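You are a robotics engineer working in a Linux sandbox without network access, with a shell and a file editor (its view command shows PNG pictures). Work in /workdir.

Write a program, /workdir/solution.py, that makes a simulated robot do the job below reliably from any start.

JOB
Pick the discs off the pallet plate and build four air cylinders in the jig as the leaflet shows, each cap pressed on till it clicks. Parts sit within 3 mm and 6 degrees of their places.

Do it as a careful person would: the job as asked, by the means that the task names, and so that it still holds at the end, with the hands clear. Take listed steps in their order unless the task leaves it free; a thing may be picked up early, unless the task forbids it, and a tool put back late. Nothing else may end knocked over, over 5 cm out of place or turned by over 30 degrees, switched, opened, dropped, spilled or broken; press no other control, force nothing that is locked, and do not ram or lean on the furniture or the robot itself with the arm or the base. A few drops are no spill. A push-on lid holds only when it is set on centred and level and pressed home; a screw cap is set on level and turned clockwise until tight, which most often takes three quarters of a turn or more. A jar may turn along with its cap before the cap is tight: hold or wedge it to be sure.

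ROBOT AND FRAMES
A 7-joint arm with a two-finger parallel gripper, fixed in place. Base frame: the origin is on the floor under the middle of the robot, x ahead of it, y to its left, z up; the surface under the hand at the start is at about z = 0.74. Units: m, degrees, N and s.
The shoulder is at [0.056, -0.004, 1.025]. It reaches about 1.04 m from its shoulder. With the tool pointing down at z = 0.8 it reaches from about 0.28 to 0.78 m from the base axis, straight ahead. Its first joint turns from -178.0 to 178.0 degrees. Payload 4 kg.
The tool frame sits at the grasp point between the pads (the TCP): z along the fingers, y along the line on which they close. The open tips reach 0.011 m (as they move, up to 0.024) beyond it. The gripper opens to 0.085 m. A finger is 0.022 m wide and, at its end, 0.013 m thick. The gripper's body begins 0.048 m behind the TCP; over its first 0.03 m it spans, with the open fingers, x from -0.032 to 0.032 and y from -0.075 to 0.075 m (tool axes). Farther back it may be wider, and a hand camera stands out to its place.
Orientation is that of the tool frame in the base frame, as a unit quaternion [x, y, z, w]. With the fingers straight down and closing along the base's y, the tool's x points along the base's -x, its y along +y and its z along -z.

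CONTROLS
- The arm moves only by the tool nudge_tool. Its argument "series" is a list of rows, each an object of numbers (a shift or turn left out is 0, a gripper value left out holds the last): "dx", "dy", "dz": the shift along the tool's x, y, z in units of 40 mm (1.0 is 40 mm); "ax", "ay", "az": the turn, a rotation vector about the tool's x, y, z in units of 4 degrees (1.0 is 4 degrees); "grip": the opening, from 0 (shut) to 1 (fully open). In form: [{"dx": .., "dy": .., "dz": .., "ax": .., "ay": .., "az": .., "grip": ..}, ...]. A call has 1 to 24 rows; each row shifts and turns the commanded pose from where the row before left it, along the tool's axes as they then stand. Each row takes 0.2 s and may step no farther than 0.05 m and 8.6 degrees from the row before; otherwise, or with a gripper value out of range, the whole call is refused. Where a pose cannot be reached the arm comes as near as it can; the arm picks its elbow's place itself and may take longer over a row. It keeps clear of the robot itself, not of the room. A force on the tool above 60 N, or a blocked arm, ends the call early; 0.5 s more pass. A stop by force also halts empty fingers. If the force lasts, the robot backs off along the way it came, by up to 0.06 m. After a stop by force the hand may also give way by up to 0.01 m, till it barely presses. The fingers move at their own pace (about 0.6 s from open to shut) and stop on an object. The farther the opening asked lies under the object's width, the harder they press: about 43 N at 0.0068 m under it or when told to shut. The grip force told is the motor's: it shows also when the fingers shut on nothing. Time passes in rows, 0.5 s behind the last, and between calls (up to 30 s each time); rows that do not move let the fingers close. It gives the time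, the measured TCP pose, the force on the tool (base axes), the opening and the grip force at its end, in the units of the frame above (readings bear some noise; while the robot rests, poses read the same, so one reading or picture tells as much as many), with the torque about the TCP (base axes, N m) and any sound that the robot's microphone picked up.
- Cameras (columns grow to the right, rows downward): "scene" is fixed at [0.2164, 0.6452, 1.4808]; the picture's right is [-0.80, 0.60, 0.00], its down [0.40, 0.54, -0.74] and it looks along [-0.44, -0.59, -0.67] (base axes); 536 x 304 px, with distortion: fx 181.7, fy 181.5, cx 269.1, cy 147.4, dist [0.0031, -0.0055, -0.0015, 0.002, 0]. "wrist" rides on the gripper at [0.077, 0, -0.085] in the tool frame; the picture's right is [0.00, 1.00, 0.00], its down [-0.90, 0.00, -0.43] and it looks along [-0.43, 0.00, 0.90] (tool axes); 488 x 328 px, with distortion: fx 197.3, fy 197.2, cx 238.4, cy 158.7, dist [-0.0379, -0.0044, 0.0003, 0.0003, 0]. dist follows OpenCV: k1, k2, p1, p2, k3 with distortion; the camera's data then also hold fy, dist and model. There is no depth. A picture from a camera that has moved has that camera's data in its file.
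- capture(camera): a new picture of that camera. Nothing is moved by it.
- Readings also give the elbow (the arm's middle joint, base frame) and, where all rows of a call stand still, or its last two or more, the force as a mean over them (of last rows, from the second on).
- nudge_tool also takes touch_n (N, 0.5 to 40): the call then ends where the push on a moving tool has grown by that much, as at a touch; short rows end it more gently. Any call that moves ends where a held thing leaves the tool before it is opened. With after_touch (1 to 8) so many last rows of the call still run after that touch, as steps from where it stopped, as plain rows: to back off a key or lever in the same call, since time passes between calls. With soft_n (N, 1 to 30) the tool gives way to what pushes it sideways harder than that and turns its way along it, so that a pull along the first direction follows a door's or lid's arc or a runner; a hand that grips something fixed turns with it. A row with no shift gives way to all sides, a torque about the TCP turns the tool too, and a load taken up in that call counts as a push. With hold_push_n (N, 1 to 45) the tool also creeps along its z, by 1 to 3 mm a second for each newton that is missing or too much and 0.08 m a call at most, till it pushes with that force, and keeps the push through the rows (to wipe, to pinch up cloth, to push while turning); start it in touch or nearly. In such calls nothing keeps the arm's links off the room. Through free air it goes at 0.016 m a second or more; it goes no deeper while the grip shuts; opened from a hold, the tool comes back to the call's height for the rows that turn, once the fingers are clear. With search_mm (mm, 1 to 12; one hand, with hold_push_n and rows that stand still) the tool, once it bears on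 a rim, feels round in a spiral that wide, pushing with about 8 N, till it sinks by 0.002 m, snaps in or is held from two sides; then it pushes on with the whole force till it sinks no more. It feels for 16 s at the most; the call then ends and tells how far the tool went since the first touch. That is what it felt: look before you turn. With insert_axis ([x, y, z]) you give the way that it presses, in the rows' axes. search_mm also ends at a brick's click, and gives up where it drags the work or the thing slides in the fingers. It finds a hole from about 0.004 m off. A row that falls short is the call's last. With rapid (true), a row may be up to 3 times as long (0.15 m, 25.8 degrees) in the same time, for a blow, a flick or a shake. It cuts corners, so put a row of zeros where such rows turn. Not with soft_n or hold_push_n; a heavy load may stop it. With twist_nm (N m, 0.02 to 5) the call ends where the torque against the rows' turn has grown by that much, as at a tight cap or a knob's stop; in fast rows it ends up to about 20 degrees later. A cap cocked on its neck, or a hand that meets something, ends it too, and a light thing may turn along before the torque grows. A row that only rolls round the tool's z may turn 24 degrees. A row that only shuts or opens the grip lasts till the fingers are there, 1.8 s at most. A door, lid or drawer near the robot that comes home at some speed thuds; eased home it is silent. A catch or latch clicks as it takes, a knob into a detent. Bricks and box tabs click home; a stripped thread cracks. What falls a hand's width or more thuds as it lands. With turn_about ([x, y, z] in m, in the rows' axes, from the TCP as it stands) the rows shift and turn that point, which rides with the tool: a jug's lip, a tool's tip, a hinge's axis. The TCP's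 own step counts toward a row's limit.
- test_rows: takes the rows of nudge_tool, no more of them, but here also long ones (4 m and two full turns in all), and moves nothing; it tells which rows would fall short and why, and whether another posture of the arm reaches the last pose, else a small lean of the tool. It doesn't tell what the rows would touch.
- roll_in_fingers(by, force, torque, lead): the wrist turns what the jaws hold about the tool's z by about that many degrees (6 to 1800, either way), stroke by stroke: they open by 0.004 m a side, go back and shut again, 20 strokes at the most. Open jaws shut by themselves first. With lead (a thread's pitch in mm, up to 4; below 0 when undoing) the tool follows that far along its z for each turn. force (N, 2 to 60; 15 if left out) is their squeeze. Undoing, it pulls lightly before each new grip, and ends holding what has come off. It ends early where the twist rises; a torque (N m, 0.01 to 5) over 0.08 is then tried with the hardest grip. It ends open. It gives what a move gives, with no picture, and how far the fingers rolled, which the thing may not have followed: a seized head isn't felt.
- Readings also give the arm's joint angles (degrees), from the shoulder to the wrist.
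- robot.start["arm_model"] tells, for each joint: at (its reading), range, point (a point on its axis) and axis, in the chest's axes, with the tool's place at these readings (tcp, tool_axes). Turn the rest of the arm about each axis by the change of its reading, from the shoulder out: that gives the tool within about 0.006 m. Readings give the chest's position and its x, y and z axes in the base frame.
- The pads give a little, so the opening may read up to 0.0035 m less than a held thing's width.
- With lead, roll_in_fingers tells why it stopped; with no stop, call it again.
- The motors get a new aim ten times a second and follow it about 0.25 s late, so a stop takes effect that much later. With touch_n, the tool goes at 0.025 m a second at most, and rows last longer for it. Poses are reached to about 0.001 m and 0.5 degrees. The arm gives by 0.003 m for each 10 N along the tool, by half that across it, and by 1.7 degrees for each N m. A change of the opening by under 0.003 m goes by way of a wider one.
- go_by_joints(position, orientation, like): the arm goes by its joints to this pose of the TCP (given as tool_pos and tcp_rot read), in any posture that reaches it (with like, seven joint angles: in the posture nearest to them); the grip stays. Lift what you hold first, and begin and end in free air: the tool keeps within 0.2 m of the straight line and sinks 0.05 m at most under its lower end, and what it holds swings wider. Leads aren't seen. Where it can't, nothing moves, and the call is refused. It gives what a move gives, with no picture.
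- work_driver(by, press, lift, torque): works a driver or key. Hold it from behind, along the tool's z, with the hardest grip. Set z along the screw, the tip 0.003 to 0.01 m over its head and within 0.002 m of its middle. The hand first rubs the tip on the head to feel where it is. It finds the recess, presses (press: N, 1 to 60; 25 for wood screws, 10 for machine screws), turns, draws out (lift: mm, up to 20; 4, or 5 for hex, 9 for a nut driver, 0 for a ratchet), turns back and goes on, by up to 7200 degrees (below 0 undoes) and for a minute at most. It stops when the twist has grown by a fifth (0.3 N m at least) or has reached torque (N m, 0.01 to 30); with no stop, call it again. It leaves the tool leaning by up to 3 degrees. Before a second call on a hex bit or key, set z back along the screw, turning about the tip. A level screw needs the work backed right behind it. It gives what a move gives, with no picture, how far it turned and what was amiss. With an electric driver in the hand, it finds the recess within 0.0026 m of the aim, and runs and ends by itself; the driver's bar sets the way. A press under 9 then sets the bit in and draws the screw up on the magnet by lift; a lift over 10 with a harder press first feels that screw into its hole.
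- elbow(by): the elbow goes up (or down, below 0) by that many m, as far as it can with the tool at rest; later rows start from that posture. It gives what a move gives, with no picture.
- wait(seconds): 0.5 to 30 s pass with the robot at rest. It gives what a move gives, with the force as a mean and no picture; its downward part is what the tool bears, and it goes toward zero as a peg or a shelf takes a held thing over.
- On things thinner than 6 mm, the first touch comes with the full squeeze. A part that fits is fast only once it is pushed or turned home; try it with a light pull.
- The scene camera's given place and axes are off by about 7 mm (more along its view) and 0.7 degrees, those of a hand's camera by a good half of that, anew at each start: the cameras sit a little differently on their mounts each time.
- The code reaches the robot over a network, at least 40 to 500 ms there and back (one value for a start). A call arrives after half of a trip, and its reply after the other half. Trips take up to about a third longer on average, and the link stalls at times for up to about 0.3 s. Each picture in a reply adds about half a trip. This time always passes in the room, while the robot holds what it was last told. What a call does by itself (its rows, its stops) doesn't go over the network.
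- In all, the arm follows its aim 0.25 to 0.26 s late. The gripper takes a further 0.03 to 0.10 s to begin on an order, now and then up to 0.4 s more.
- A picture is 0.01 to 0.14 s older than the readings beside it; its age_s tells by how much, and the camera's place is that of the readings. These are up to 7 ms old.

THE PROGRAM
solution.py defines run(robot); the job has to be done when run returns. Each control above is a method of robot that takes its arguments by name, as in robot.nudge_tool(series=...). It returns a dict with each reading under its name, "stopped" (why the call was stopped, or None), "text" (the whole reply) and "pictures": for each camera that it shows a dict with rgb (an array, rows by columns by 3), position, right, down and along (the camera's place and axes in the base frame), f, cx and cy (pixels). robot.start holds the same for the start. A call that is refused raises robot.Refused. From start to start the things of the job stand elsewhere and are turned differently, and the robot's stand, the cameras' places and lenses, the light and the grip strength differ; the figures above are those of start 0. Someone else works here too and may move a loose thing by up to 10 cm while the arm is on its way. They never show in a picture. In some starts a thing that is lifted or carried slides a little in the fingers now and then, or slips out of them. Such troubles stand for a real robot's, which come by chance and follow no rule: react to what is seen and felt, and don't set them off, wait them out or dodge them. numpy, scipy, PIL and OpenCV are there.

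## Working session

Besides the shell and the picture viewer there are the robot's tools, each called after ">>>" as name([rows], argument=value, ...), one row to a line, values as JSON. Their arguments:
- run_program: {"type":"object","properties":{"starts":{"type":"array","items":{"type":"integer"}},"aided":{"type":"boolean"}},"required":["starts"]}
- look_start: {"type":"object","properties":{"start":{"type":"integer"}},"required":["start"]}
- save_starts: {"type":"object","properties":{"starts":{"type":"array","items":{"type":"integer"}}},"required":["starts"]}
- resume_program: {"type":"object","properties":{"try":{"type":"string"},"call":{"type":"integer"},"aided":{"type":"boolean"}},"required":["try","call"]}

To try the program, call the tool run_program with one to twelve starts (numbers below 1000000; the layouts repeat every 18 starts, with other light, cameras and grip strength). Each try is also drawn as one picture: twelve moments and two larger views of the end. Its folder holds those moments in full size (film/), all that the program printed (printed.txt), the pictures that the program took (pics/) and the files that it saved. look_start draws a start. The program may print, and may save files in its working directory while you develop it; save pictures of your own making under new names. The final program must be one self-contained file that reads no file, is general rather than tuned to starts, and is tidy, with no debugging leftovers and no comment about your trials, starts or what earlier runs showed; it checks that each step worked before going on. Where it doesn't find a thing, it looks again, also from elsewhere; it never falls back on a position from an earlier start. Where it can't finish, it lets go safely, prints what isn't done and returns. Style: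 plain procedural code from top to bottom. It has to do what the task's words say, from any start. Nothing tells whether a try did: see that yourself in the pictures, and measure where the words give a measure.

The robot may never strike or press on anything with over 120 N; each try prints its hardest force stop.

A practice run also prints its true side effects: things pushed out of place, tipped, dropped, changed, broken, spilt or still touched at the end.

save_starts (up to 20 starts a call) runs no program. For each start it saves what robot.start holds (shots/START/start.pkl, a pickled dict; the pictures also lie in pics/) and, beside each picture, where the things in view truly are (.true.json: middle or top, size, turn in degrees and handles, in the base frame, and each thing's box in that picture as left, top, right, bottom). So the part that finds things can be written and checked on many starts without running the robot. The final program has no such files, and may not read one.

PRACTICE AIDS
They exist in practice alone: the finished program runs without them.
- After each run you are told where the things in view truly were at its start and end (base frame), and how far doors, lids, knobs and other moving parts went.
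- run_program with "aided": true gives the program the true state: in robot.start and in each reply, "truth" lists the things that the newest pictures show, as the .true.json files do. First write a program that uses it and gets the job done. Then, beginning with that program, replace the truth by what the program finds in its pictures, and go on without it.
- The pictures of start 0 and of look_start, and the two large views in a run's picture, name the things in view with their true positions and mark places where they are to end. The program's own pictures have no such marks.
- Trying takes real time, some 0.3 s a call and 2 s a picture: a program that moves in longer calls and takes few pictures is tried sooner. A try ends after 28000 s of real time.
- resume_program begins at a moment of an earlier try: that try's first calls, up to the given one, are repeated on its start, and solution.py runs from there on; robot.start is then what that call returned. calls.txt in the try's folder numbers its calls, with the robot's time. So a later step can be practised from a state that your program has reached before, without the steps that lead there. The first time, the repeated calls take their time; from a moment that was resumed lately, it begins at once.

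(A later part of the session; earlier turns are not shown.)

```bash
cd /workdir; cat dev/p3.py dev/p4.py
```

```text
BENCH = (-0.2, 0.42, -0.55, 0.55, TABLE)
PEGS = np.vstack([np.c_[grid([x], [-0.078, -0.026, 0.026, 0.078], [0.748]), [size] * 4]
                  for x, size in ((0.001, (0.0048, 0.006)), (0.064, (0.009, 0.011)), (0.064, (0.005, 0.016)))])
TRAY_LABELS = [(x - 0.005, x + 0.005, -0.026, 0.026) for x in (-0.088, -0.021, 0.032)]
TRAY_SCREWS = [(x - 0.004, x + 0.004, y - 0.004, y + 0.004) for x in (-0.093, 0.093) for y in (-0.103, 0.103)]
LEAFLET_SLOPE, LEAFLET_HALF, LEAFLET_DEPTH, LEAFLET_TOP = 1.88, 0.21, 0.2, 1.005


def sloped(points):
    return points + points[:, :1] * LEAFLET_SLOPE * UP


LEAFLET_EDGE = np.linspace(-0.19, 0.19, 9)
LEAFLET_LOOK = [(sloped(np.vstack([grid([0.001, 0.003], LEAFLET_EDGE, [TABLE]),
                                   grid([0.003, 0.01, 0.02, 0.04, 0.06], [-0.207, 0.207], [TABLE])])), 'green', -1),
                (grid([-0.003, -0.012], LEAFLET_EDGE, [TABLE]), 'green', 1),
                (grid([-0.003, 0.005], [-0.235, -0.22, -0.214, 0.214, 0.22, 0.235], [TABLE]), 'green', 1),
                (sloped(grid([0.002, 0.03, 0.06, 0.09], [-0.205, -0.07, 0.07, 0.205], [TABLE])), 'pale', 1)]

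MAP_CORNER, MAP_SHAPE, MAP_CELL = np.array([0.0, -0.9]), (1300, 1700), 0.001


def slab(x0, x1, y0, y1, z, step=0.002):
    return grid(np.linspace(x0, x1, int((x1 - x0) / step) + 2), np.linspace(y0, y1, int((y1 - y0) / step) + 2), [z])


def drum(radius, low, high):
    """Points on the surface of an upright cylinder."""
    turn = np.radians(np.arange(0, 360, 5))
    r, z = np.vstack([grid(np.linspace(0, radius, 12), [low, high]), grid([radius], np.linspace(low, high, 14))]).T
    return np.stack(np.broadcast_arrays(np.outer(r, np.cos(turn)), np.outer(r, np.sin(turn)), z[:, None]), -1).reshape(-1, 3)


def cells(points):
    index = np.rint((points[..., :2] - MAP_CORNER) / MAP_CELL).astype(int)
    return np.clip(index[..., 0], 0, MAP_SHAPE[0] - 1), np.clip(index[..., 1], 0, MAP_SHAPE[1] - 1)


def widened(heights, margin):
    size = 2 * round(margin / MAP_CELL) + 1
    return cv2.dilate(heights, cv2.getStructuringElement(cv2.MORPH_ELLIPSE if size < 16 else cv2.MORPH_RECT, (size, size)))


def painted(heights, points):
    heights = heights.copy()
    np.maximum.at(heights, cells(points), points[:, 2].astype(np.float32))
    return heights


def map_fixtures():
    """Height maps of the bench with the fixtures found so far, and the fixtures as convex pieces."""
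    pieces = {'jig': [slab(*JIG_BASE), slab(-0.076, 0.076, -0.076, 0.076, JIG_TOP)],
              'tray': [slab(*TRAY)] + [drum(radius, 0, tall) + (x, y, z) for x, y, z, radius, tall in PEGS]
              + [slab(*screw, TRAY[4]) for screw in TRAY_SCREWS],
              'pallet': [slab(*PALLET), slab(-0.05, 0.05, -0.115, 0.115, 0.748)],
              'leaflet': [np.minimum(sloped(slab(0, LEAFLET_DEPTH, -LEAFLET_HALF, LEAFLET_HALF, TABLE + 0.01)), LEAFLET_TOP)]}
    pieces = {name: [placed(piece, world[name]) for piece in group] for name, group in pieces.items() if name in world}
    limits = [slab(BENCH[1] if 'leaflet' in world else 0.16, 0.6, -0.7, 0.7, LEAFLET_TOP),
              slab(BENCH[0], BENCH[1], -0.85, BENCH[2] - 0.05, 0.8)]
    if 'pallet' not in world:
        limits.append(slab(-0.06, 0.14, 0.13, 0.38, 0.815))
    plates = pieces['jig'] + pieces.get('tray', [])[:1] + pieces.get('pallet', [])
    everything = sum(pieces.values(), [placed(np.vstack(limits), world['jig'])])
    for name, group in (('floor', plates), ('ground', everything)):
        heights = painted(np.full(MAP_SHAPE, TABLE, np.float32), np.vstack(group))
        world[name] = cv2.morphologyEx(heights, cv2.MORPH_CLOSE, np.ones((3, 3)))
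    for pocket in placed(POCKETS, world['jig']):
        hollow = level_grid(pocket, POCKET_RADIUS, MAP_CELL / 2)
        world['floor'][cells(hollow[np.linalg.norm(hollow - pocket, axis=-1) < POCKET_RADIUS])] = JIG_BASE[4]
    world['pieces'] = {name: [footed(piece) for piece in group[name == 'tray':]] for name, group in pieces.items()}


def footed(points):
    """A few of a piece's points, and the same ones down on what it stands on."""
    rim = points[cv2.convexHull(points[:, :2].astype(np.float32), returnPoints=False)[:, 0]]
    points = np.vstack([rim, points[::1 + len(points) // 500]])
    foot = TRAY[4] if np.ptp(points[:, :2], axis=0).max() < 0.08 else TABLE
    return np.vstack([points, points * [1, 1, 0] + foot * UP])


def hand_points(opening):
    """Points on the pads and points on the rest of the hand, in tool axes."""
    groups = []
    for block, step in zip(hand_blocks(opening), [(0.006, 0.007, 0.014)] * 2 + [(0.014, 0.014, 0.03)] * 4 + [(0.05,) * 3]):
        groups.append(grid(*[np.linspace(a, b, int(np.ceil(abs(b - a) / s)) + 1) for (a, b), s in zip(block, step)]))
    return np.vstack(groups[:2]), np.vstack(groups[2:])


def headroom(heights, points, pos, rot):
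    """For each pose, how far the tool's points could sink before they meet the map."""
    spots = pos[:, None] + points @ rot.transpose(0, 2, 1)
    return (spots[..., 2] - heights[cells(spots)]).min(1)


def obstacles(without=None):
    points = [surface(part) for part in world['parts'] if part is not without]
    return painted(world['ground'], np.vstack(points)) if points else world['ground']


def travel(robot, pos, rot, load=None):
    """Go to a pose by the lowest way that keeps the hand and its load clear."""
    heights = widened(obstacles(load), 0.012)
    points = np.vstack(hand_points(arm['opening']))
    if load:
        points = np.vstack([points, surface({**load, 'pose': load['in_hand']})[::17]])
    start, start_rot = arm['aim'], arm['aim_rot']
    spots, rots = path(start, start_rot, pos, rot, 0.01)
    effort = strain(spots, rots)
    bearable = max(effort[0], effort[-1], 0.7) + 0.05
    if abs(arm['joints'][2]) > 35:
        act(robot, 'elbow', by=0.3)
    if headroom(heights, points, spots, rots).min() > 0.015 and effort.max() < bearable:
        move(robot, pos, rot)
        return
    halfway = rots[len(rots) // 2]
    upright = tool_rotation(np.degrees(np.arctan2(halfway[0, 1], -halfway[1, 1])))
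    routes = []
    inward = min(start[0], pos[0], world['jig'][0] + 0.04)
    for via in ((start + pos) / 2, np.r_[inward, start[1:]], np.r_[inward, pos[1:]]):
        for via_rot in (halfway, upright, rot, start_rot):
            legs = [path(start, start_rot, via, via_rot, 0.01), path(via, via_rot, pos, rot, 0.01)]
            way, turns = (np.concatenate(pieces) for pieces in zip(*legs))
            level = (way[:, 2] - headroom(heights, points, way, turns)).max() + 0.012
            way[:, 2] = np.maximum(way[:, 2], level)
            cost = level + 0.0005 * len(way) + 2 * max(strain(way, turns).max() - bearable, 0)
            routes.append((cost, level, via, via_rot))
    _, level, via, via_rot = min(routes, key=lambda route: route[0])
    for spot, turn in ((start, start_rot), (via, via_rot), (pos, rot)):
        spot = np.r_[spot[:2], max(spot[2], level)]
        if np.abs(spot - arm['aim']).max() > 0.002 or np.abs(turn - arm['aim_rot']).max() > 0.01:
            move(robot, spot, turn)
    if level > pos[2] or np.abs(pos - arm['aim']).max() > 0.001:
        move(robot, pos, rot)


def look(robot, target, distance, earlier=(), yaw=None):
    """Take a picture of a point from a free pose, at an angle to the earlier views."""
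    options = grid(np.arange(-180, 180, 15), [-15, 0, 15, 30, 45, 60], [0, 0.3], [1, 1.25, 1.6])
    yaws, leans, offsets, stretch = options.T
    rot = tool_rotation(yaws, leans)
    sight = unit(np.stack([0 * offsets, -offsets, 1 + 0 * offsets], -1))
    toward = np.einsum('nij,nj->ni', rot @ arm['mount_rot'], sight)
    eyes = target - toward * (distance * stretch)[:, None]
    pos = eyes - rot @ (arm['mount_rot'] @ arm['mount_pos'])
    heights = obstacles()
    rays = target - toward[:, None] * np.linspace(0.035, distance, 40)[:, None]
    now = np.degrees(np.arctan2(arm['aim_rot'][1, 0], arm['aim_rot'][0, 0]))
    cost = (2 * strain(pos, rot) + 10 * (strain(pos, rot) > 0.8) + 2 * (stretch - 1) + np.abs(leans) / 90 + offsets / 2
            + np.abs(angle_between(-toward, UP) - 28) / 40
            + (np.abs(yaws - now) / 400 if yaw is None else np.abs(wrap(yaws - yaw)) / 45)
            + 5 * (rays[..., 2] < heights[cells(rays)]).any(1)
            + 100 * (headroom(widened(heights, 0.015), np.vstack(hand_points(arm['opening'])), pos, rot) < 0.016))
    for view in earlier:
        cost += 2 * ramp(angle_between(toward, unit(target - view['pos'])), 48, 0)
    best = cost.argmin()
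    if cost[best] >= 10:
        raise Trouble('no place to look from')
    travel(robot, pos[best], rot[best])
    return capture(robot)


SHAPES = {'disc': [(0.02, 0, 0.025)], 'short disc': [(0.02, 0, 0.022)],
          'piston': [(0.0145, 0, 0.006), (0.0048, 0.006, 0.031)], 'spring': [(0.0075, 0, 0.011)],
          'cap': [(0.0145, 0, 0.004), (0.02, 0.004, 0.008)]}


def frame(axis):
    """A rotation that turns z into the axis and leaves x level."""
    side = unit(np.cross(UP, axis)) if np.hypot(*axis[:2]) > 1e-6 else np.array([1.0, 0.0, 0.0])
    return np.column_stack([side, np.cross(axis, side), axis])


def surface(part):
    drums = SHAPES[part['shape']]
    points = np.vstack([drum(*piece) for piece in drums]) - drums[-1][2] / 2 * UP
    return part['pose'][:3] + points @ frame(part['pose'][3:]).T


# ---------------------------------------------------------------- parts

BORES = {'disc': (0.015, 0.025), 'short disc': (0.015, 0.022), 'spring': (0.0057, 0.011), 'cap': (0.0055, 0.008)}


def edge_table(shape):
    """Samples of a shape's edges as rows: radius, height, angle, which face (0 for a flank), length, is a bore."""
    drums, rows = SHAPES[shape], []
    rims = [(radius, z, face, 0) for radius, low, high in drums for z, face in ((low, -1), (high, 1))
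            if not any(other[0] > radius and z in other[1:] for other in drums)]
    if shape in BORES:
        rims.append((*BORES[shape], 1, 1))
    if shape in ('spring', 'cap'):
        rims.append((BORES[shape][0], 0, -1, 1))
    for radius, z, face, bore in rims:
        count = 32 if radius > 0.01 else 16
        rows += [(radius, z, 2 * np.pi * (k + 0.5) / count, face, 2 * np.pi * radius / count, bore) for k in range(count)]
    for radius, low, high in drums:
        count = int(np.ceil((high - low) / 0.003))
        rows += [(radius, low + (k + 0.5) * (high - low) / count, side, 0, (high - low) / count, 0)
                 for side in (-1, 1) for k in range(count)]
    return np.array(rows).T


EDGES = {shape: edge_table(shape).astype(np.float32) for shape in SHAPES}


def contour(shape, poses, origin, step):
    """A shape's edges as seen from a place: points just inside and outside, visible lengths, which are outline."""
    radius, z, angle, face, length, bore = EDGES[shape]
    middle = SHAPES[shape][-1][2] / 2
    axis, to_eye = unit(poses[:, 3:]), origin - poses[:, :3]
    front = unit(to_eye - dot(to_eye, axis)[:, None] * axis)
    basis = np.stack([front, np.cross(axis, front), axis], 1).astype(np.float32)
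    span, rise = (dot(to_eye, way)[:, None].astype(np.float32) for way in (front, axis))
    flank, above = face == 0, rise + middle - z
    angle = np.where(flank, angle * np.arccos(radius / np.maximum(span, radius)), angle)
    cos, sin = np.cos(angle), np.sin(angle)
    lean = span * cos - radius
    wall, lid = (lean > 0) & (bore == 0), face * above > 0
    seen = np.where(flank, span > radius, wall | lid)
    for other, low, high in SHAPES[shape]:
        t = (np.clip(z, low, high) - z) / (above + 1e-9)
        seen &= (t <= 0) | (np.hypot((1 - t) * radius * cos + t * span, (1 - t) * radius * sin) > other)
    size = np.where(flank, span, np.hypot(above, lean)) + 1e-9
    sign = np.sign(above - face * lean)
    outward, upward = np.where(flank, 1, sign * above / size), np.where(flank, 0, -sign * lean / size)
    inside, outside = (np.stack([(radius + d * outward) * cos, (radius + d * outward) * sin, z - middle + d * upward], -1)
                       @ basis + poses[:, None, :3].astype(np.float32) for d in (-step, step))
    return inside, outside, seen * length * size / np.hypot(span, rise), (flank | (wall != lid)) & (bore == 0)


def likeness(shape, cue, poses, views, width):
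    """How well the views show a part's edges, and its colour inside of them, at each pose."""
    total, weight = 0, 1e-9
    for view in views:
        origin = eye(view)[0]
        step = float(width * np.linalg.norm(poses[0, :3] - origin) / view['lens'][0])
        inside, outside, lengths, outer = contour(shape, poses, origin, step)
        inside, outside = project(view, inside), project(view, outside)
        inner, around = sample(view['shade'], inside), sample(view['shade'], outside)
        contrast = np.sqrt(dot(inner - around, inner - around))
        value = (contrast / (contrast + 0.04 + 0.09 * (inner + around)[..., 1]) - 0.25
                 + 0.5 * outer * (sample(view[cue], inside) - sample(view[cue], outside)))
        free = sample(view['free'], outside)
        total, weight = total + (lengths * free * value).sum(1), weight + max(free.mean(), 0.3)
    return total / weight / (4 * np.pi * max(SHAPES[shape])[0])


def depth_below(shape, axes):
    """How far a part's lowest point lies under its centre, for each direction of its axis."""
    drums, upward = SHAPES[shape], unit(axes)[..., 2]
    return np.max([radius * np.sqrt(1 - upward ** 2 + 1e-12) - (z - drums[-1][2] / 2) * upward
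                   for radius, low, high in drums for z in (low, high)], 0)


def fit_place(shape, cue, views, near, floor, reach, axis=UP):
    """The best pose of a part that rests on a floor with its axis as given, and its likeness."""
    def poses(spots):
        return np.c_[spots, np.tile(np.r_[floor + depth_below(shape, axis), axis], (len(spots), 1))]

    steps = np.linspace(-reach, reach, 2 * int(reach / 0.0015) + 1)
    seeds = near[:2] + grid(steps, steps)
    spot = seeds[likeness(shape, cue, poses(seeds), views, 1.5).argmax()]
    spot, value = evolve(lambda x: likeness(shape, cue, poses(x), views, 0.8),
                         spot + rng.normal(0, 0.001, (40, 2)), 0.0005, 6, 40)
    return poses(spot[None])[0], value


def fit_leaning(shape, cue, views, near, reach, floors):
    """The best pose of a part that rests in any attitude on one of the floors, and its likeness."""
    def score(poses, width):
        gaps = poses[:, 2] - depth_below(shape, poses[:, 3:]) - np.array(floors)[:, None]
        return (likeness(shape, cue, poses, views, width) + 20 * np.minimum(gaps.max(0), 0)
                - 20 * np.minimum(np.abs(gaps).min(0), 0.003) - 0.02 * (poses[:, 5] < -0.5))

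    axes = unit(rng.normal(size=(1500, 3)) + UP * rng.choice([0, 2, 6], (1500, 1)))
    if shape == 'piston':
        axes[:500] = unit(unit(axes[:500] * [1, 1, 0]) - 0.38 * UP)
    seeds = np.c_[near[:2] + rng.normal(0, reach / 1.6, (1500, 2)), rng.choice(floors, 1500) + depth_below(shape, axes), axes]
    spread = np.repeat([0.0015, 0.15], 3)
    pose, _ = evolve(lambda x: score(x, 1.6), seeds, spread, 8, 200)
    centre, axis = pose[:3], unit(pose[3:])
    guesses = [np.r_[centre, axis]]
    if shape not in ('piston', 'spring'):
        guesses.append(np.r_[centre + 0.004 * (shape == 'cap') * axis, -axis])
    pose, value = max((evolve(lambda x: score(x, 0.8), guess + rng.normal(size=(160, 6)) * spread / 2, spread / 4, 12, 80)
                       for guess in guesses), key=lambda fit: fit[1])
    return np.r_[pose[:3], unit(pose[3:])], value


def best_views(views, point, count=4):
    """The nearest of the views in which nothing hides a point."""
    ranked = []
    for view in views:
        ray = np.linspace(point + 0.02 * UP, view['pos'], 60)
        free = sample(view['free'], project(view, (point + 0.012 * RING)[None])).mean()
        if free > 0.7 and (ray[:, 2] > world['floor'][cells(ray)]).all() and (ray[8:, 2] > world['ground'][cells(ray[8:])]).all():
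            ranked.append((np.linalg.norm(point - view['pos']) / free, len(ranked), view))
    return [view for _, _, view in sorted(ranked)[:count]]


def coil_axis(views, centre):
    """The direction of a spring's axis, from the stripes that its coils show in the views."""
    axes, misfit = unit(rng.normal(size=(4000, 3))), 0
    patch = level_grid(np.zeros(3), 0.007, 0.00035)
    weight = np.exp(-dot(patch, patch) / 0.004 ** 2)
    for view in views:
        plane = frame(unit(centre - eye(view)[0]))
        detail = np.log(view['source'][0]['rgb'][..., 1].astype(np.float32) + 12)
        detail -= cv2.GaussianBlur(detail, (0, 0), 1.0)
        pixels = project(view, centre + patch @ plane.T).astype(np.float32)
        down, across = np.gradient(cv2.remap(detail, pixels, None, cv2.INTER_CUBIC))
        slope = down + 1j * across
        slope /= np.abs(slope) + 0.3 * np.abs(slope).mean() + 1e-9
        stripes = (weight * slope ** 2).sum() / ((weight * np.abs(slope) ** 2).sum() + 1e-9)
        misfit = misfit + np.abs(stripes - 0.7 * (axes @ plane @ [1, 1j, 0]) ** 2) ** 2
    return axes[misfit.argmin()]


def fit_part(shape, cue, views, near, reach):
    """A part of that shape near a point: upright, unless another attitude fits clearly better."""
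    floors = np.unique(world['floor'][cells(near + np.vstack([0.022 * RING, 0.008 * RING]))]).astype(float)

    def resting(axis):
        return max((fit_place(shape, cue, views, near, floor, reach, axis) for floor in floors), key=lambda fit: fit[1])

    pose, value = resting(UP)
    if shape not in ('piston', 'spring'):
        pose, value = max((pose, value), resting(-UP), key=lambda fit: fit[1])
    other, better = fit_leaning(shape, cue, views, near, reach, floors)
    least_tilt = 3
    if shape == 'spring':
        other[3:] *= np.sign(other[5])
        least_tilt, coils = 15, coil_axis(views, pose[:3])
        if abs(coils[2]) < 0.55:
            (pose, value), better = resting(unit(coils * [1, 1, 0])), 0
    if better > value + (0.04 if angle_between(other[3:], pose[3:]) > least_tilt else 0.1):
        pose, value = other, better
    return {'shape': shape, 'pose': pose, 'likeness': value}


def stains(views, cue, solids, region, radius, level):
    """Places at a level over the bench at which the views agree on a colour that the solids don't explain."""
    (x0, y0), (x1, y1) = region
    xs, ys = np.arange(x0, x1, 0.002), np.arange(y0, y1, 0.002)
    points = grid(xs, ys, [0]).reshape(len(xs), len(ys), 3)
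    points[..., 2] = world['floor'][cells(points)] + level
    votes, seen, most = 0, 0, 1e-6
    for view in views:
        pixels = project(view, points.astype(np.float32))
        weight = np.linalg.norm(points - view['pos'], axis=-1) ** -3
        mask = weight * sample(view['free'] * (1 - covered(view, solids)), pixels)
        votes, seen = votes + mask * sample(view[cue], pixels), seen + mask
        most = most + weight * sample(view['free'], pixels)
    votes, seen = (cv2.GaussianBlur(layer / most, (0, 0), radius / 0.004) for layer in (votes, seen))
    share = votes / (seen + 0.1) * on_bench(points)
    size = 2 * int(radius / 0.002) + 1
    peaks = (share > 0.3) & (share == cv2.dilate(share, np.ones((size, size))))
    order = np.argsort(-share[peaks])
    return zip(points[peaks][order], share[peaks][order])


def on_bench(points, margin=0.012):
    x, y, yaw = world['jig']
    local = (points - [x, y, 0]) @ Rotation.from_rotvec(yaw * UP, degrees=True).as_matrix()
    return ((local[..., :2] > np.add(BENCH[0:3:2], margin)) & (local[..., :2] < np.subtract(BENCH[1:4:2], margin))).all(-1)
```

```bash
cd /workdir; cat dev/p5.py
```

```text
NESTS = grid([-0.031, 0.031], [-0.063, 0.063], [0.786])
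STEPS = {'disc': 0, 'short disc': 0, 'piston': 1, 'spring': 2, 'cap': 3}
CUES = {'red': 'red', 'black': 'black', 'silver': 'plain', 'blue': 'blue'}


def height(shape):
    return SHAPES[shape][-1][2]


def tint(shape, pose, views):
    """Whether a disc or piston at that pose is red, black or silver."""
    inside, percentile, darkest = 0.014 * RING, 50, 3.9
    if shape == 'piston':
        across = [-0.0025, 0, 0.0025]
        inside, percentile, darkest = grid(across, across, np.linspace(-0.006, 0.012, 10)), 25, 4.2
    tones = [sample(view['tone'], project(view, pose[:3] + inside[None] @ frame(pose[3:]).T))[0] for view in views]
    red, green, _ = np.median(np.percentile(tones, percentile, axis=1), 0)
    return 'red' if red - green > 0.35 else 'black' if green < darkest else 'silver'


def overlap(part, other):
    """Whether a part can't be there beside another one."""
    reach = max(SHAPES[part['shape']][0][0], SHAPES[other['shape']][0][0])
    return (np.linalg.norm(part['pose'][:2] - other['pose'][:2]) < reach
            and ('built' not in other or STEPS[other['shape']] == STEPS[part['shape']]))


def over_jig(part):
    return np.abs(part['pose'][:2] - world['jig'][:2]).max() < 0.085


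def disc_shape(colour):
    return 'short disc' if colour == 'black' else 'disc'


def fit_disc(views, spot, others):
    """A silver or black disc near a point: of the colour that the other discs lack, or else of the one it shows."""
    disc = fit_part('disc', 'odd', views, spot, 0.01)
    lacking = {'black', 'silver'} - {other['colour'] for other in others if STEPS[other['shape']] == 0}
    colour = lacking.pop() if len(lacking) == 1 else tint('disc', disc['pose'], views)
    if colour == 'black':
        disc = max((fit_part('short disc', cue, views, disc['pose'][:3], 0.005) for cue in ('odd', 'black')),
                   key=lambda part: part['likeness'])
    return {**disc, 'colour': colour}


def pallet_discs(views, region, reach):
    """The discs that seem to stand on the pallet, within reach of its nests."""
    found = []
    for nest in placed(NESTS, world['pallet']):
        close = best_views(views, nest + 0.02 * UP)
        if close and (region[0] - reach < nest[:2]).all() and (nest[:2] < region[1] + reach).all():
            pose = max((fit_place('disc', cue, close, nest, nest[2], reach) for cue in ('red', 'black', 'plain')),
                       key=lambda fit: fit[1])[0]
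            colour = tint('disc', pose, close)
            floor = nest[2] if np.linalg.norm(pose[:2] - nest[:2]) < 0.005 else PALLET[4]
            pose, value = fit_place(disc_shape(colour), CUES[colour], close, pose, floor, 0.003)
            found.append({'shape': disc_shape(colour), 'colour': colour, 'pose': pose, 'likeness': value})
    return found


def find_parts(views, region, on_jig=False):
    """Replace what is known of the loose parts in a region by what the views show."""
    low, high = np.array(region)

    def in_sight(part):
        centre = part['pose'][:3]
        return ((low + 0.01 < centre[:2]).all() and (centre[:2] < high - 0.01).all() and len(best_views(views, centre)) > 1
                and (on_jig or not over_jig(part) or part['colour'] in ('red', 'blue')))

    parts = [part for part in world['parts'] if 'built' in part or not in_sight(part)]

    def add(candidates, least):
        for part in sorted(candidates, key=lambda part: -part['likeness']):
            if part['likeness'] > least and on_bench(part['pose'][:3], 0.022) and not any(overlap(part, other) for other in parts):
                parts.append(part)

    def spots(cue, radius, level):
        if cue == 'odd':
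            fixtures = [name for name in world['pieces'] if not (on_jig and name == 'jig')]
            known = [part for part in parts if not (on_jig and 'built' in part)]
        else:
            fixtures, known = ['leaflet'], [part for part in parts if part['colour'] == cue]
        solids = [piece for name in fixtures for piece in world['pieces'][name]] + [surface(part)[::7] for part in known]
        return [(spot, share, close) for spot, share in stains(views, cue, solids, region, radius, level)
                if len(close := best_views(views, spot)) > (cue == 'odd')]

    def disc_missing():
        return sum(STEPS[part['shape']] == 0 and (part['likeness'] > 0.23 or 'built' in part) for part in parts) < 4

    for reach, least in ((0.005, 0.17), (0.045, 0.21)):
        if disc_missing() and (reach < 0.01 or world['disc_lost']):
            add(pallet_discs(views, (low, high), reach), least)
    for shape, colour, level in (('cap', 'blue', 0.005), ('disc', 'red', 0.018)):
        add([{**fit_part(shape, colour, close, spot, 0.008), 'colour': colour}
             for spot, _, close in spots(colour, 0.02, level)], 0.22)
    if disc_missing():
        add([{**fit_disc(close, spot, parts), 'share': share} for spot, share, close in spots('odd', 0.02, 0.021) if share > 0.66], 0.21)
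    candidates = []
    for spot, share, close in spots('odd', 0.008, 0.005):
        if np.linalg.norm(placed(PEGS[:, :3], world['tray'])[:, :2] - spot[:2], axis=1).min() < 0.006:
            continue
        piston = fit_part('piston', 'odd', close, spot, 0.008)
        piston['likeness'] += (share - 0.72) / 3
        candidates.append({**piston, 'colour': tint('piston', piston['pose'], close), 'share': share})
        if share > 0.55 and piston['likeness'] < 0.3:
            spring = fit_part('spring', 'odd', close, spot, 0.005)
            candidates.append({**spring, 'colour': 'silver', 'share': share,
                               'likeness': spring['likeness'] + min(share - 0.78, 0) / 2})
    add([part for part in candidates if part['colour'] != 'red'], 0.19)
    world['parts'] = parts


def changes(view, earlier):
    """Where a view of the jig differs from an earlier one from the same place."""
    corners = level_grid(np.r_[world['jig'][:2], JIG_TOP + 0.01], 0.06, 0.06).reshape(-1, 3)
    warp = cv2.findHomography(project(earlier, corners), project(view, corners))[0]
    before = cv2.warpPerspective(earlier['tone'], warp, view['free'].shape[::-1], borderMode=cv2.BORDER_REPLICATE)
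    before += np.median((view['tone'] - before)[covered(view, world['pieces']['jig']) > 0], 0)
    square = np.ones((3, 3))
    excess = np.maximum(view['tone'] - cv2.dilate(before, square), cv2.erode(before, square) - view['tone']).max(2)
    return cv2.morphologyEx(ramp(excess, 0.05, 0.15), cv2.MORPH_CLOSE, square)


def bench_point(x, y):
    """A point on the bench, given from the middle of the jig."""
    return placed([(x, y, 0.755)], world['jig'])[0]


def pictures(robot, stops, distance):
    """Views of points (x, y from the jig, camera's yaw), as far as they can be had."""
    views = []
    for x, y, yaw in stops:
        try:
            views.append(look(robot, bench_point(x, y), distance, yaw=yaw))
        except Trouble:
            regain(robot)
    return views


def look_round(robot, target, distance, count):
    """Views of a point from several sides."""
    views = []
    for _ in range(count):
        views.append(look(robot, target, distance, views))
    return views


def locate(robot, name, marks, views, region, stops):
    """Find a fixture in the views, or else in further ones."""
    for attempt in range(4):
        pose, value = find_fixture(views, marks, region)
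        if value > 0.55:
            world[name] = pose
            return
        views += pictures(robot, stops + rng.normal(0, [0.04, 0.1, 25], (len(stops), 3)), 0.3)
    raise Trouble(f'the {name} was not found')


def find_jig(robot):
    """Find the jig from high up, then set the camera's mount right on views of it from all round."""
    views = []
    for shift, yaw in ((0, -90), (0, 90), (0.2, 90), (-0.2, -90), (0.2, -60), (-0.2, 60)):
        move(robot, HOME + [0, shift, 0], tool_rotation(yaw))
        views.append(capture(robot))
        world['jig'], value = find_fixture(views, JIG_LOOK, ([0.3, -0.35, -30], [0.85, 0.35, 30]))
        if len(views) > 1 and value > 0.42:
            break
    else:
        raise Trouble('the jig was not found')
    map_fixtures()
    for attempt in range(3):
        views = [look(robot, bench_point(0, 0), distance + 0.02 * attempt, yaw=yaw)
                 for yaw, distance in ((90, 0.27), (115, 0.19), (50, 0.19), (0, 0.19), (-60, 0.27), (-115, 0.19))]
        if calibrate(views):
            world['before'] = [views[1], *views[3:]]
            return views
    raise Trouble('the views of the jig do not agree')


def survey(robot):
    """Find the fixtures and the parts."""
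    near_strip = np.array([(-0.03, -0.44, 90), (-0.03, -0.29, 90), (-0.05, -0.14, 90), (-0.03, 0.13, 90), (0.03, 0.28, 90)])
    views = find_jig(robot) + pictures(robot, near_strip, 0.25)
    jig = world['jig']
    around = jig - [0.3, 0.6, 30], jig + [0.4, 0.6, 30]
    locate(robot, 'tray', TRAY_LOOK, views, around, near_strip[:3])
    locate(robot, 'pallet', PALLET_LOOK, views, around, near_strip[3:])
    locate(robot, 'leaflet', LEAFLET_LOOK, views, (jig + [0.1, -0.3, -20], jig + [0.35, 0.3, 20]), near_strip[2:])
    map_fixtures()
    views = [make_view(*view['source']) for view in views]
    views += pictures(robot, [(0.1, 0.1, -90), (0.1, -0.12, -90), (0.05, -0.26, -90), (0.05, -0.4, -90),
                              (0.27, -0.3, -30), (0.27, -0.45, 30)], 0.24)
    find_parts(views, (jig[:2] + BENCH[0:3:2], jig[:2] + [BENCH[1], 0.4]))


def search_bench(robot):
    """Look over the whole bench anew, from other places than before."""
    stops = [(x, y, yaw) for yaw, x, ys in ((90, -0.08, (-0.45, -0.3, -0.15, 0.05, 0.25, 0.45)), (-90, 0.1, (0.45, 0.25, 0.05, -0.15, -0.3, -0.45)))
             for y in ys] + [(0.28, -0.3, -30), (0.28, -0.45, 30), (0.28, 0.42, 0)]
    views = pictures(robot, stops + rng.normal(0, [0.02, 0.03, 20], (len(stops), 3)), 0.23)
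    find_parts(views, (world['jig'][:2] + BENCH[0:3:2], world['jig'][:2] + BENCH[1:4:2]))


def search_near(robot, point, distance, half, count=3):
    """Look at a place from several sides and find the parts round it."""
    find_parts(look_round(robot, point, distance, count), (point[:2] - half, point[:2] + half))
```

```bash
cd /workdir; cat dev/p6.py
```

```text
# ---------------------------------------------------------------- picking up and setting down

# Where a part is gripped (radius, from and to above its foot), and the fingertips' height above its foot for fitting it.
HANDLES = {'disc': (0.02, 0.0, 0.025, 0.011), 'short disc': (0.02, 0.0, 0.022, 0.010),
           'piston': (0.0048, 0.008, 0.031, 0.023), 'spring': (0.0075, 0.0, 0.011, 0.0035),
           'cap': (0.02, 0.004, 0.008, 0.0015)}
LEAST_LEAN, MOST_LEAN = -35, 62


def loose_parts():
    return [part for part in world['parts'] if 'built' not in part]


def forget(part):
    world['parts'] = [other for other in world['parts'] if other is not part]


def clearance(heights, openings, pos, rot, margin):
    """For each pose, how far the hand could sink at any of the openings, with a margin to the sides."""
    pads, rest = (np.vstack(group) for group in zip(*map(hand_points, openings)))
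    return np.minimum(headroom(widened(heights, margin), pads, pos, rot),
                      headroom(widened(heights, margin + 0.006), rest, pos, rot) - 0.003)


def plan_grasp(part, daring):
    """The best grasp across a part; a direct one holds it as it is needed for fitting."""
    shape, centre, axis = part['shape'], part['pose'][:3], part['pose'][3:]
    radius, low, high, tips = HANDLES[shape]
    foot, tilt = centre - axis * height(shape) / 2, angle_between(axis, UP)
    yaw, lean, offset = grid(np.arange(-180, 180, 7.5), np.arange(-180, 180, 10), np.linspace(-0.008, 0.008, 5)).T
    rot = frame(axis) @ tool_rotation(yaw, lean)
    direct = (lean == 0) & (tilt < (1 if shape == 'spring' else 40))
    between = np.where(direct[:, None], foot + tips * axis, foot + (low + high) / 2 * axis + 0.006 * rot[..., 2])
    pos = between + offset[:, None] * rot[..., 0] - tip_depth(2 * radius) * rot[..., 2]
    effort = strain(pos, rot)
    keep = (rot[:, 2, 2] < -0.4) & (np.abs(rot[:, 2, 1]) < 0.5) & (effort < 1.1) & (np.abs(lean) < 180)
    pos, rot, lean, direct, effort = (values[keep] for values in (pos, rot, lean, direct, effort))
    if shape == 'spring':
        lean = wrap(2 * lean - 30) / 2 + 15
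    body = surface(part)
    heights = painted(obstacles(part), body[np.linalg.norm(np.cross(body - centre, axis), axis=1) > radius + 0.001])
    handle = foot + np.linspace(low, high, 12)[:, None] * axis
    plans = []
    for gap in (0.0035, 0.007):
        openings = 2 * radius + np.array([0, gap, 2 * gap])
        lifted = pos + np.maximum(0.001 - clearance(heights, openings, pos, rot, 0.001), 0)[:, None] * UP
        across, _, along = ((handle - lifted[:, None]) @ rot).transpose(2, 0, 1)
        bite = np.minimum(0.011 - np.abs(across), tip_depth(2 * radius) - along).max(1)
        corners = lifted[:, None] + grid([-0.011, 0.011], [0], [tip_depth(2 * radius)]) @ rot.transpose(0, 2, 1)
        drop = np.maximum(-dot(corners - foot, axis).min(1), 0)
        cost = (np.where(direct, 0, 4 + np.abs(lean - np.clip(lean, LEAST_LEAN, MOST_LEAN)) / 10 + drop / 0.004)
                + 2 * effort + 8 * ramp(effort, 0.75, 1.1) + 6 * ramp(bite, 0.006, 0.001) + 100 * (bite < 0.0002)
                + np.abs(across).min(1) / 0.008 + 3 * np.abs(rot[:, 2, 1]) + (1 + rot[:, 2, 2]) + 0.8 * (gap < 0.005)
                + sum(0.7 * (clearance(heights, openings[::2], lifted, rot, margin) < 0) for margin in (0.002, 0.004, 0.007))
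                + angle_between(rot[..., 0], arm['aim_rot'][:, 0]) / 400 + daring * rng.random(len(pos)))
        best = cost.argmin() if len(cost) else None
        if best is not None and cost[best] < 100:
            plans.append({'cost': cost[best], 'pos': lifted[best], 'rot': rot[best], 'opening': openings[2],
                          'direct': direct[best], 'bite': bite[best]})
    return min(plans, key=lambda plan: plan['cost'], default=None)


def holds(part):
    return abs(arm['opening'] - 2 * HANDLES[part['shape']][0]) < 0.0025


def pick(robot, part, grasp):
    """Grip a part and lift it."""
    pos, rot = grasp['pos'], grasp['rot']
    width = 2 * HANDLES[part['shape']][0]
    above = pos + (surface(part)[:, 2].max() - (pos + tip_depth(width) * rot[:, 2])[2] + 0.014) * UP
    grip(robot, grasp['opening'])
    travel(robot, above, rot)
    sinking = tip_depth(width) - tip_depth(grasp['opening'])
    shallow = grasp['bite'] < 0.004
    if move(robot, pos - shallow * (sinking + 0.003) * UP, rot, 0.003, touch=3):
        if arm['pos'][2] > pos[2] + 0.003:
            raise Trouble('the fingers met something on the way down')
        move(robot, arm['aim'] + (sinking - 0.001 * shallow) * UP, rot)
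    grip(robot, width - 0.0075)
    if not holds(part):
        grip(robot, grasp['opening'])
        raise Trouble('the fingers did not close on the part')
    centre, axis = (part['pose'][:3] - arm['pos']) @ arm['rot'], part['pose'][3:] @ arm['rot']
    part['in_hand'], arm['load'] = np.r_[centre * [1, 0, 1], unit(axis * [1, 0, 1])], part
    move(robot, pos + 0.02 * UP, rot, 0.01)


def let_go(robot, part):
    """Open the fingers, note where the part was left and rise clear of it."""
    held = part['in_hand']
    part['pose'], arm['load'] = np.r_[arm['pos'] + arm['rot'] @ held[:3], arm['rot'] @ held[3:]], None
    grip(robot, 2 * HANDLES[part['shape']][0] + 0.012)
    move(robot, arm['aim'] + 0.03 * UP, step=0.015)


def set_down(robot, part):
    """Stand the held part on a clear patch of the mat, as upright as the hand can turn it."""
    heights, held = obstacles(part), part['in_hand']
    room = cv2.distanceTransform((heights < TABLE + 0.001).astype(np.uint8), cv2.DIST_L2, 5) * MAP_CELL
    spots = grid(np.arange(0.3, 0.8, 0.02), np.arange(-0.6, 0.6, 0.02), [TABLE])
    spots = spots[on_bench(spots, 0.045) & (room[cells(spots)] > 0.035)]
    merit = (np.linalg.norm((spots - arm['pos'])[:, :2], axis=1) / 0.25 + 3 * ramp(room[cells(spots)], 0.07, 0.035)
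             + 10 * strain(spots + 0.03 * UP, np.tile(tool_rotation(0), (len(spots), 1, 1))) + ~on_bench(spots, 0.08))
    index, yaw, lean = grid(np.argsort(merit)[:150:5], np.arange(-180, 180, 15), np.linspace(LEAST_LEAN, MOST_LEAN, 21)).T
    rot, index = tool_rotation(yaw, lean), index.astype(int)
    axis = rot @ held[3:]
    tilt = angle_between(np.abs(axis) if part['shape'] == 'spring' else axis, UP)
    pos = spots[index] + depth_below(part['shape'], axis)[:, None] * UP - rot @ held[:3]
    width = 2 * HANDLES[part['shape']][0]
    drop = np.maximum(-clearance(heights, [width, width + 0.012], pos, rot, 0.006), 0)
    effort = strain(pos, rot)
    best = np.argmin(merit[index] + tilt / 6 + drop / 0.003 + 2 * effort + 20 * (effort > 0.8)
                     + angle_between(rot[..., 0], arm['aim_rot'][:, 0]) / 180)
    pos, rot = pos[best] + drop[best] * UP, rot[best]
    travel(robot, pos + 0.016 * UP, rot, part)
    move(robot, pos - 0.008 * UP, rot, 0.002, touch=3)
    let_go(robot, part)
    part['pose'][2:] = np.r_[TABLE + height(part['shape']) / 2, UP]


def regain(robot):
    """Rise from where the hand is, and bring a twisted arm back into its usual posture."""
    for rise in (0.02, 0.03):
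        with suppress(Trouble):
            move(robot, arm['aim'] + rise * UP, step=0.015)
    if arm['joints'][5] < 0 or np.abs(arm['joints'][[2, 4]]).max() > 100:
        with suppress(Trouble):
            move(robot, np.r_[min(arm['aim'][0], world['jig'][0] + 0.1), arm['aim'][1], max(arm['aim'][2], HOME[2])])
        go_home(robot)


def recover(robot):
    """After a trouble: set down what is still held, or look for what has fallen."""
    part, where = arm['load'], arm['pos']
    regain(robot)
    if part and holds(part):
        set_down(robot, part)
    elif part:
        arm['load'] = None
        forget(part)
        world['disc_lost'] = STEPS[part['shape']] == 0
        grip(robot, FULL_OPENING)
        search_near(robot, np.r_[where[:2], 0.755], 0.22, 0.14)
    if part and np.abs(where[:2] - world['jig'][:2]).max() < 0.15:
        check_jig(robot)


def promise(part):
    """How likely a part is to be what it seems, after the vain tries at its place."""
    return part['likeness'] - 0.1 * sum(np.linalg.norm(part['pose'][:2] - spot) < 0.008 for spot in world['vain'])


def inspect(robot, part):
    """Look closely at a part; gives it as it is now seen, or None if it isn't there."""
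    centre = part['pose'][:3]
    grip(robot, FULL_OPENING)
    if over_jig(part):
        check_jig(robot)
    else:
        search_near(robot, centre, 0.16, 0.06, 2 if centre[2] > PALLET[4] else 3)
    near = [other for other in loose_parts() if np.linalg.norm(other['pose'][:2] - centre[:2]) < 0.04]
    for other in near:
        other['inspected'] = True
    alike = [other for other in near if (other['shape'], other['colour']) == (part['shape'], part['colour'])]
    if not alike:
        world['vain'].append(centre[:2])
    return min(alike, key=lambda other: np.linalg.norm(other['pose'][:3] - centre), default=None)


def lift(robot, part, daring):
    """Pick a part up; gives the grasp, or None if the fingers have no room."""
    world['vain'].append(part['pose'][:2])
    grasp = plan_grasp(part, daring)
    if grasp:
        pick(robot, part, grasp)
        world['vain'].pop()
    return grasp


def set_aside(robot, part, daring):
    """Move a part that is in the way to a clear patch."""
    part = inspect(robot, part)
    if part and lift(robot, part, daring):
        set_down(robot, part)


def search(robot, shape, daring):
    """Look for a missing part: among the unclear ones, all over the bench and jig, under caps that lie aslant."""
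    unclear = [part for part in loose_parts() if part['colour'] == 'silver' and part['likeness'] < 0.32
               and 'inspected' not in part]
    if unclear and STEPS[shape] < 3 and not world['searches']:
        unclear[-1]['inspected'] = True
        inspect(robot, unclear[-1])
        return
    covers = [part for part in loose_parts() if part['shape'] == 'cap' and part['pose'][5] < 0.99]
    world['searches'] += 1
    world['disc_lost'] = STEPS[shape] == 0
    if shape == 'spring' and covers and world['searches'] > 1:
        place = covers[0]['pose'][:3].copy()
        set_aside(robot, covers[0], daring)
        search_near(robot, place, 0.16, 0.06)
    else:
        grip(robot, FULL_OPENING)
        search_bench(robot)
        check_jig(robot)


def take(robot, shape, colour, daring, first):
    """Try to get a part of that kind into the hand, held for fitting; gives it, or None if more has to be done."""
    part = max((part for part in first or loose_parts() if (part['shape'], part['colour']) == (shape, colour)),
               key=promise, default=None)
    if not part or promise(part) < 0:
        search(robot, shape, daring)
        return None
    last_seen = part['pose'][:3]
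    part = inspect(robot, part)
    if not part:
        search_near(robot, last_seen, 0.23, 0.13)
        return None
    grasp = lift(robot, part, daring)
    if grasp and grasp['direct']:
        return part
    if grasp:
        set_down(robot, part)
    else:
        others = [other for other in loose_parts() if other is not part]
        set_aside(robot, min(others, key=lambda other: np.linalg.norm(other['pose'][:3] - last_seen), default=part), daring)
    return None
```

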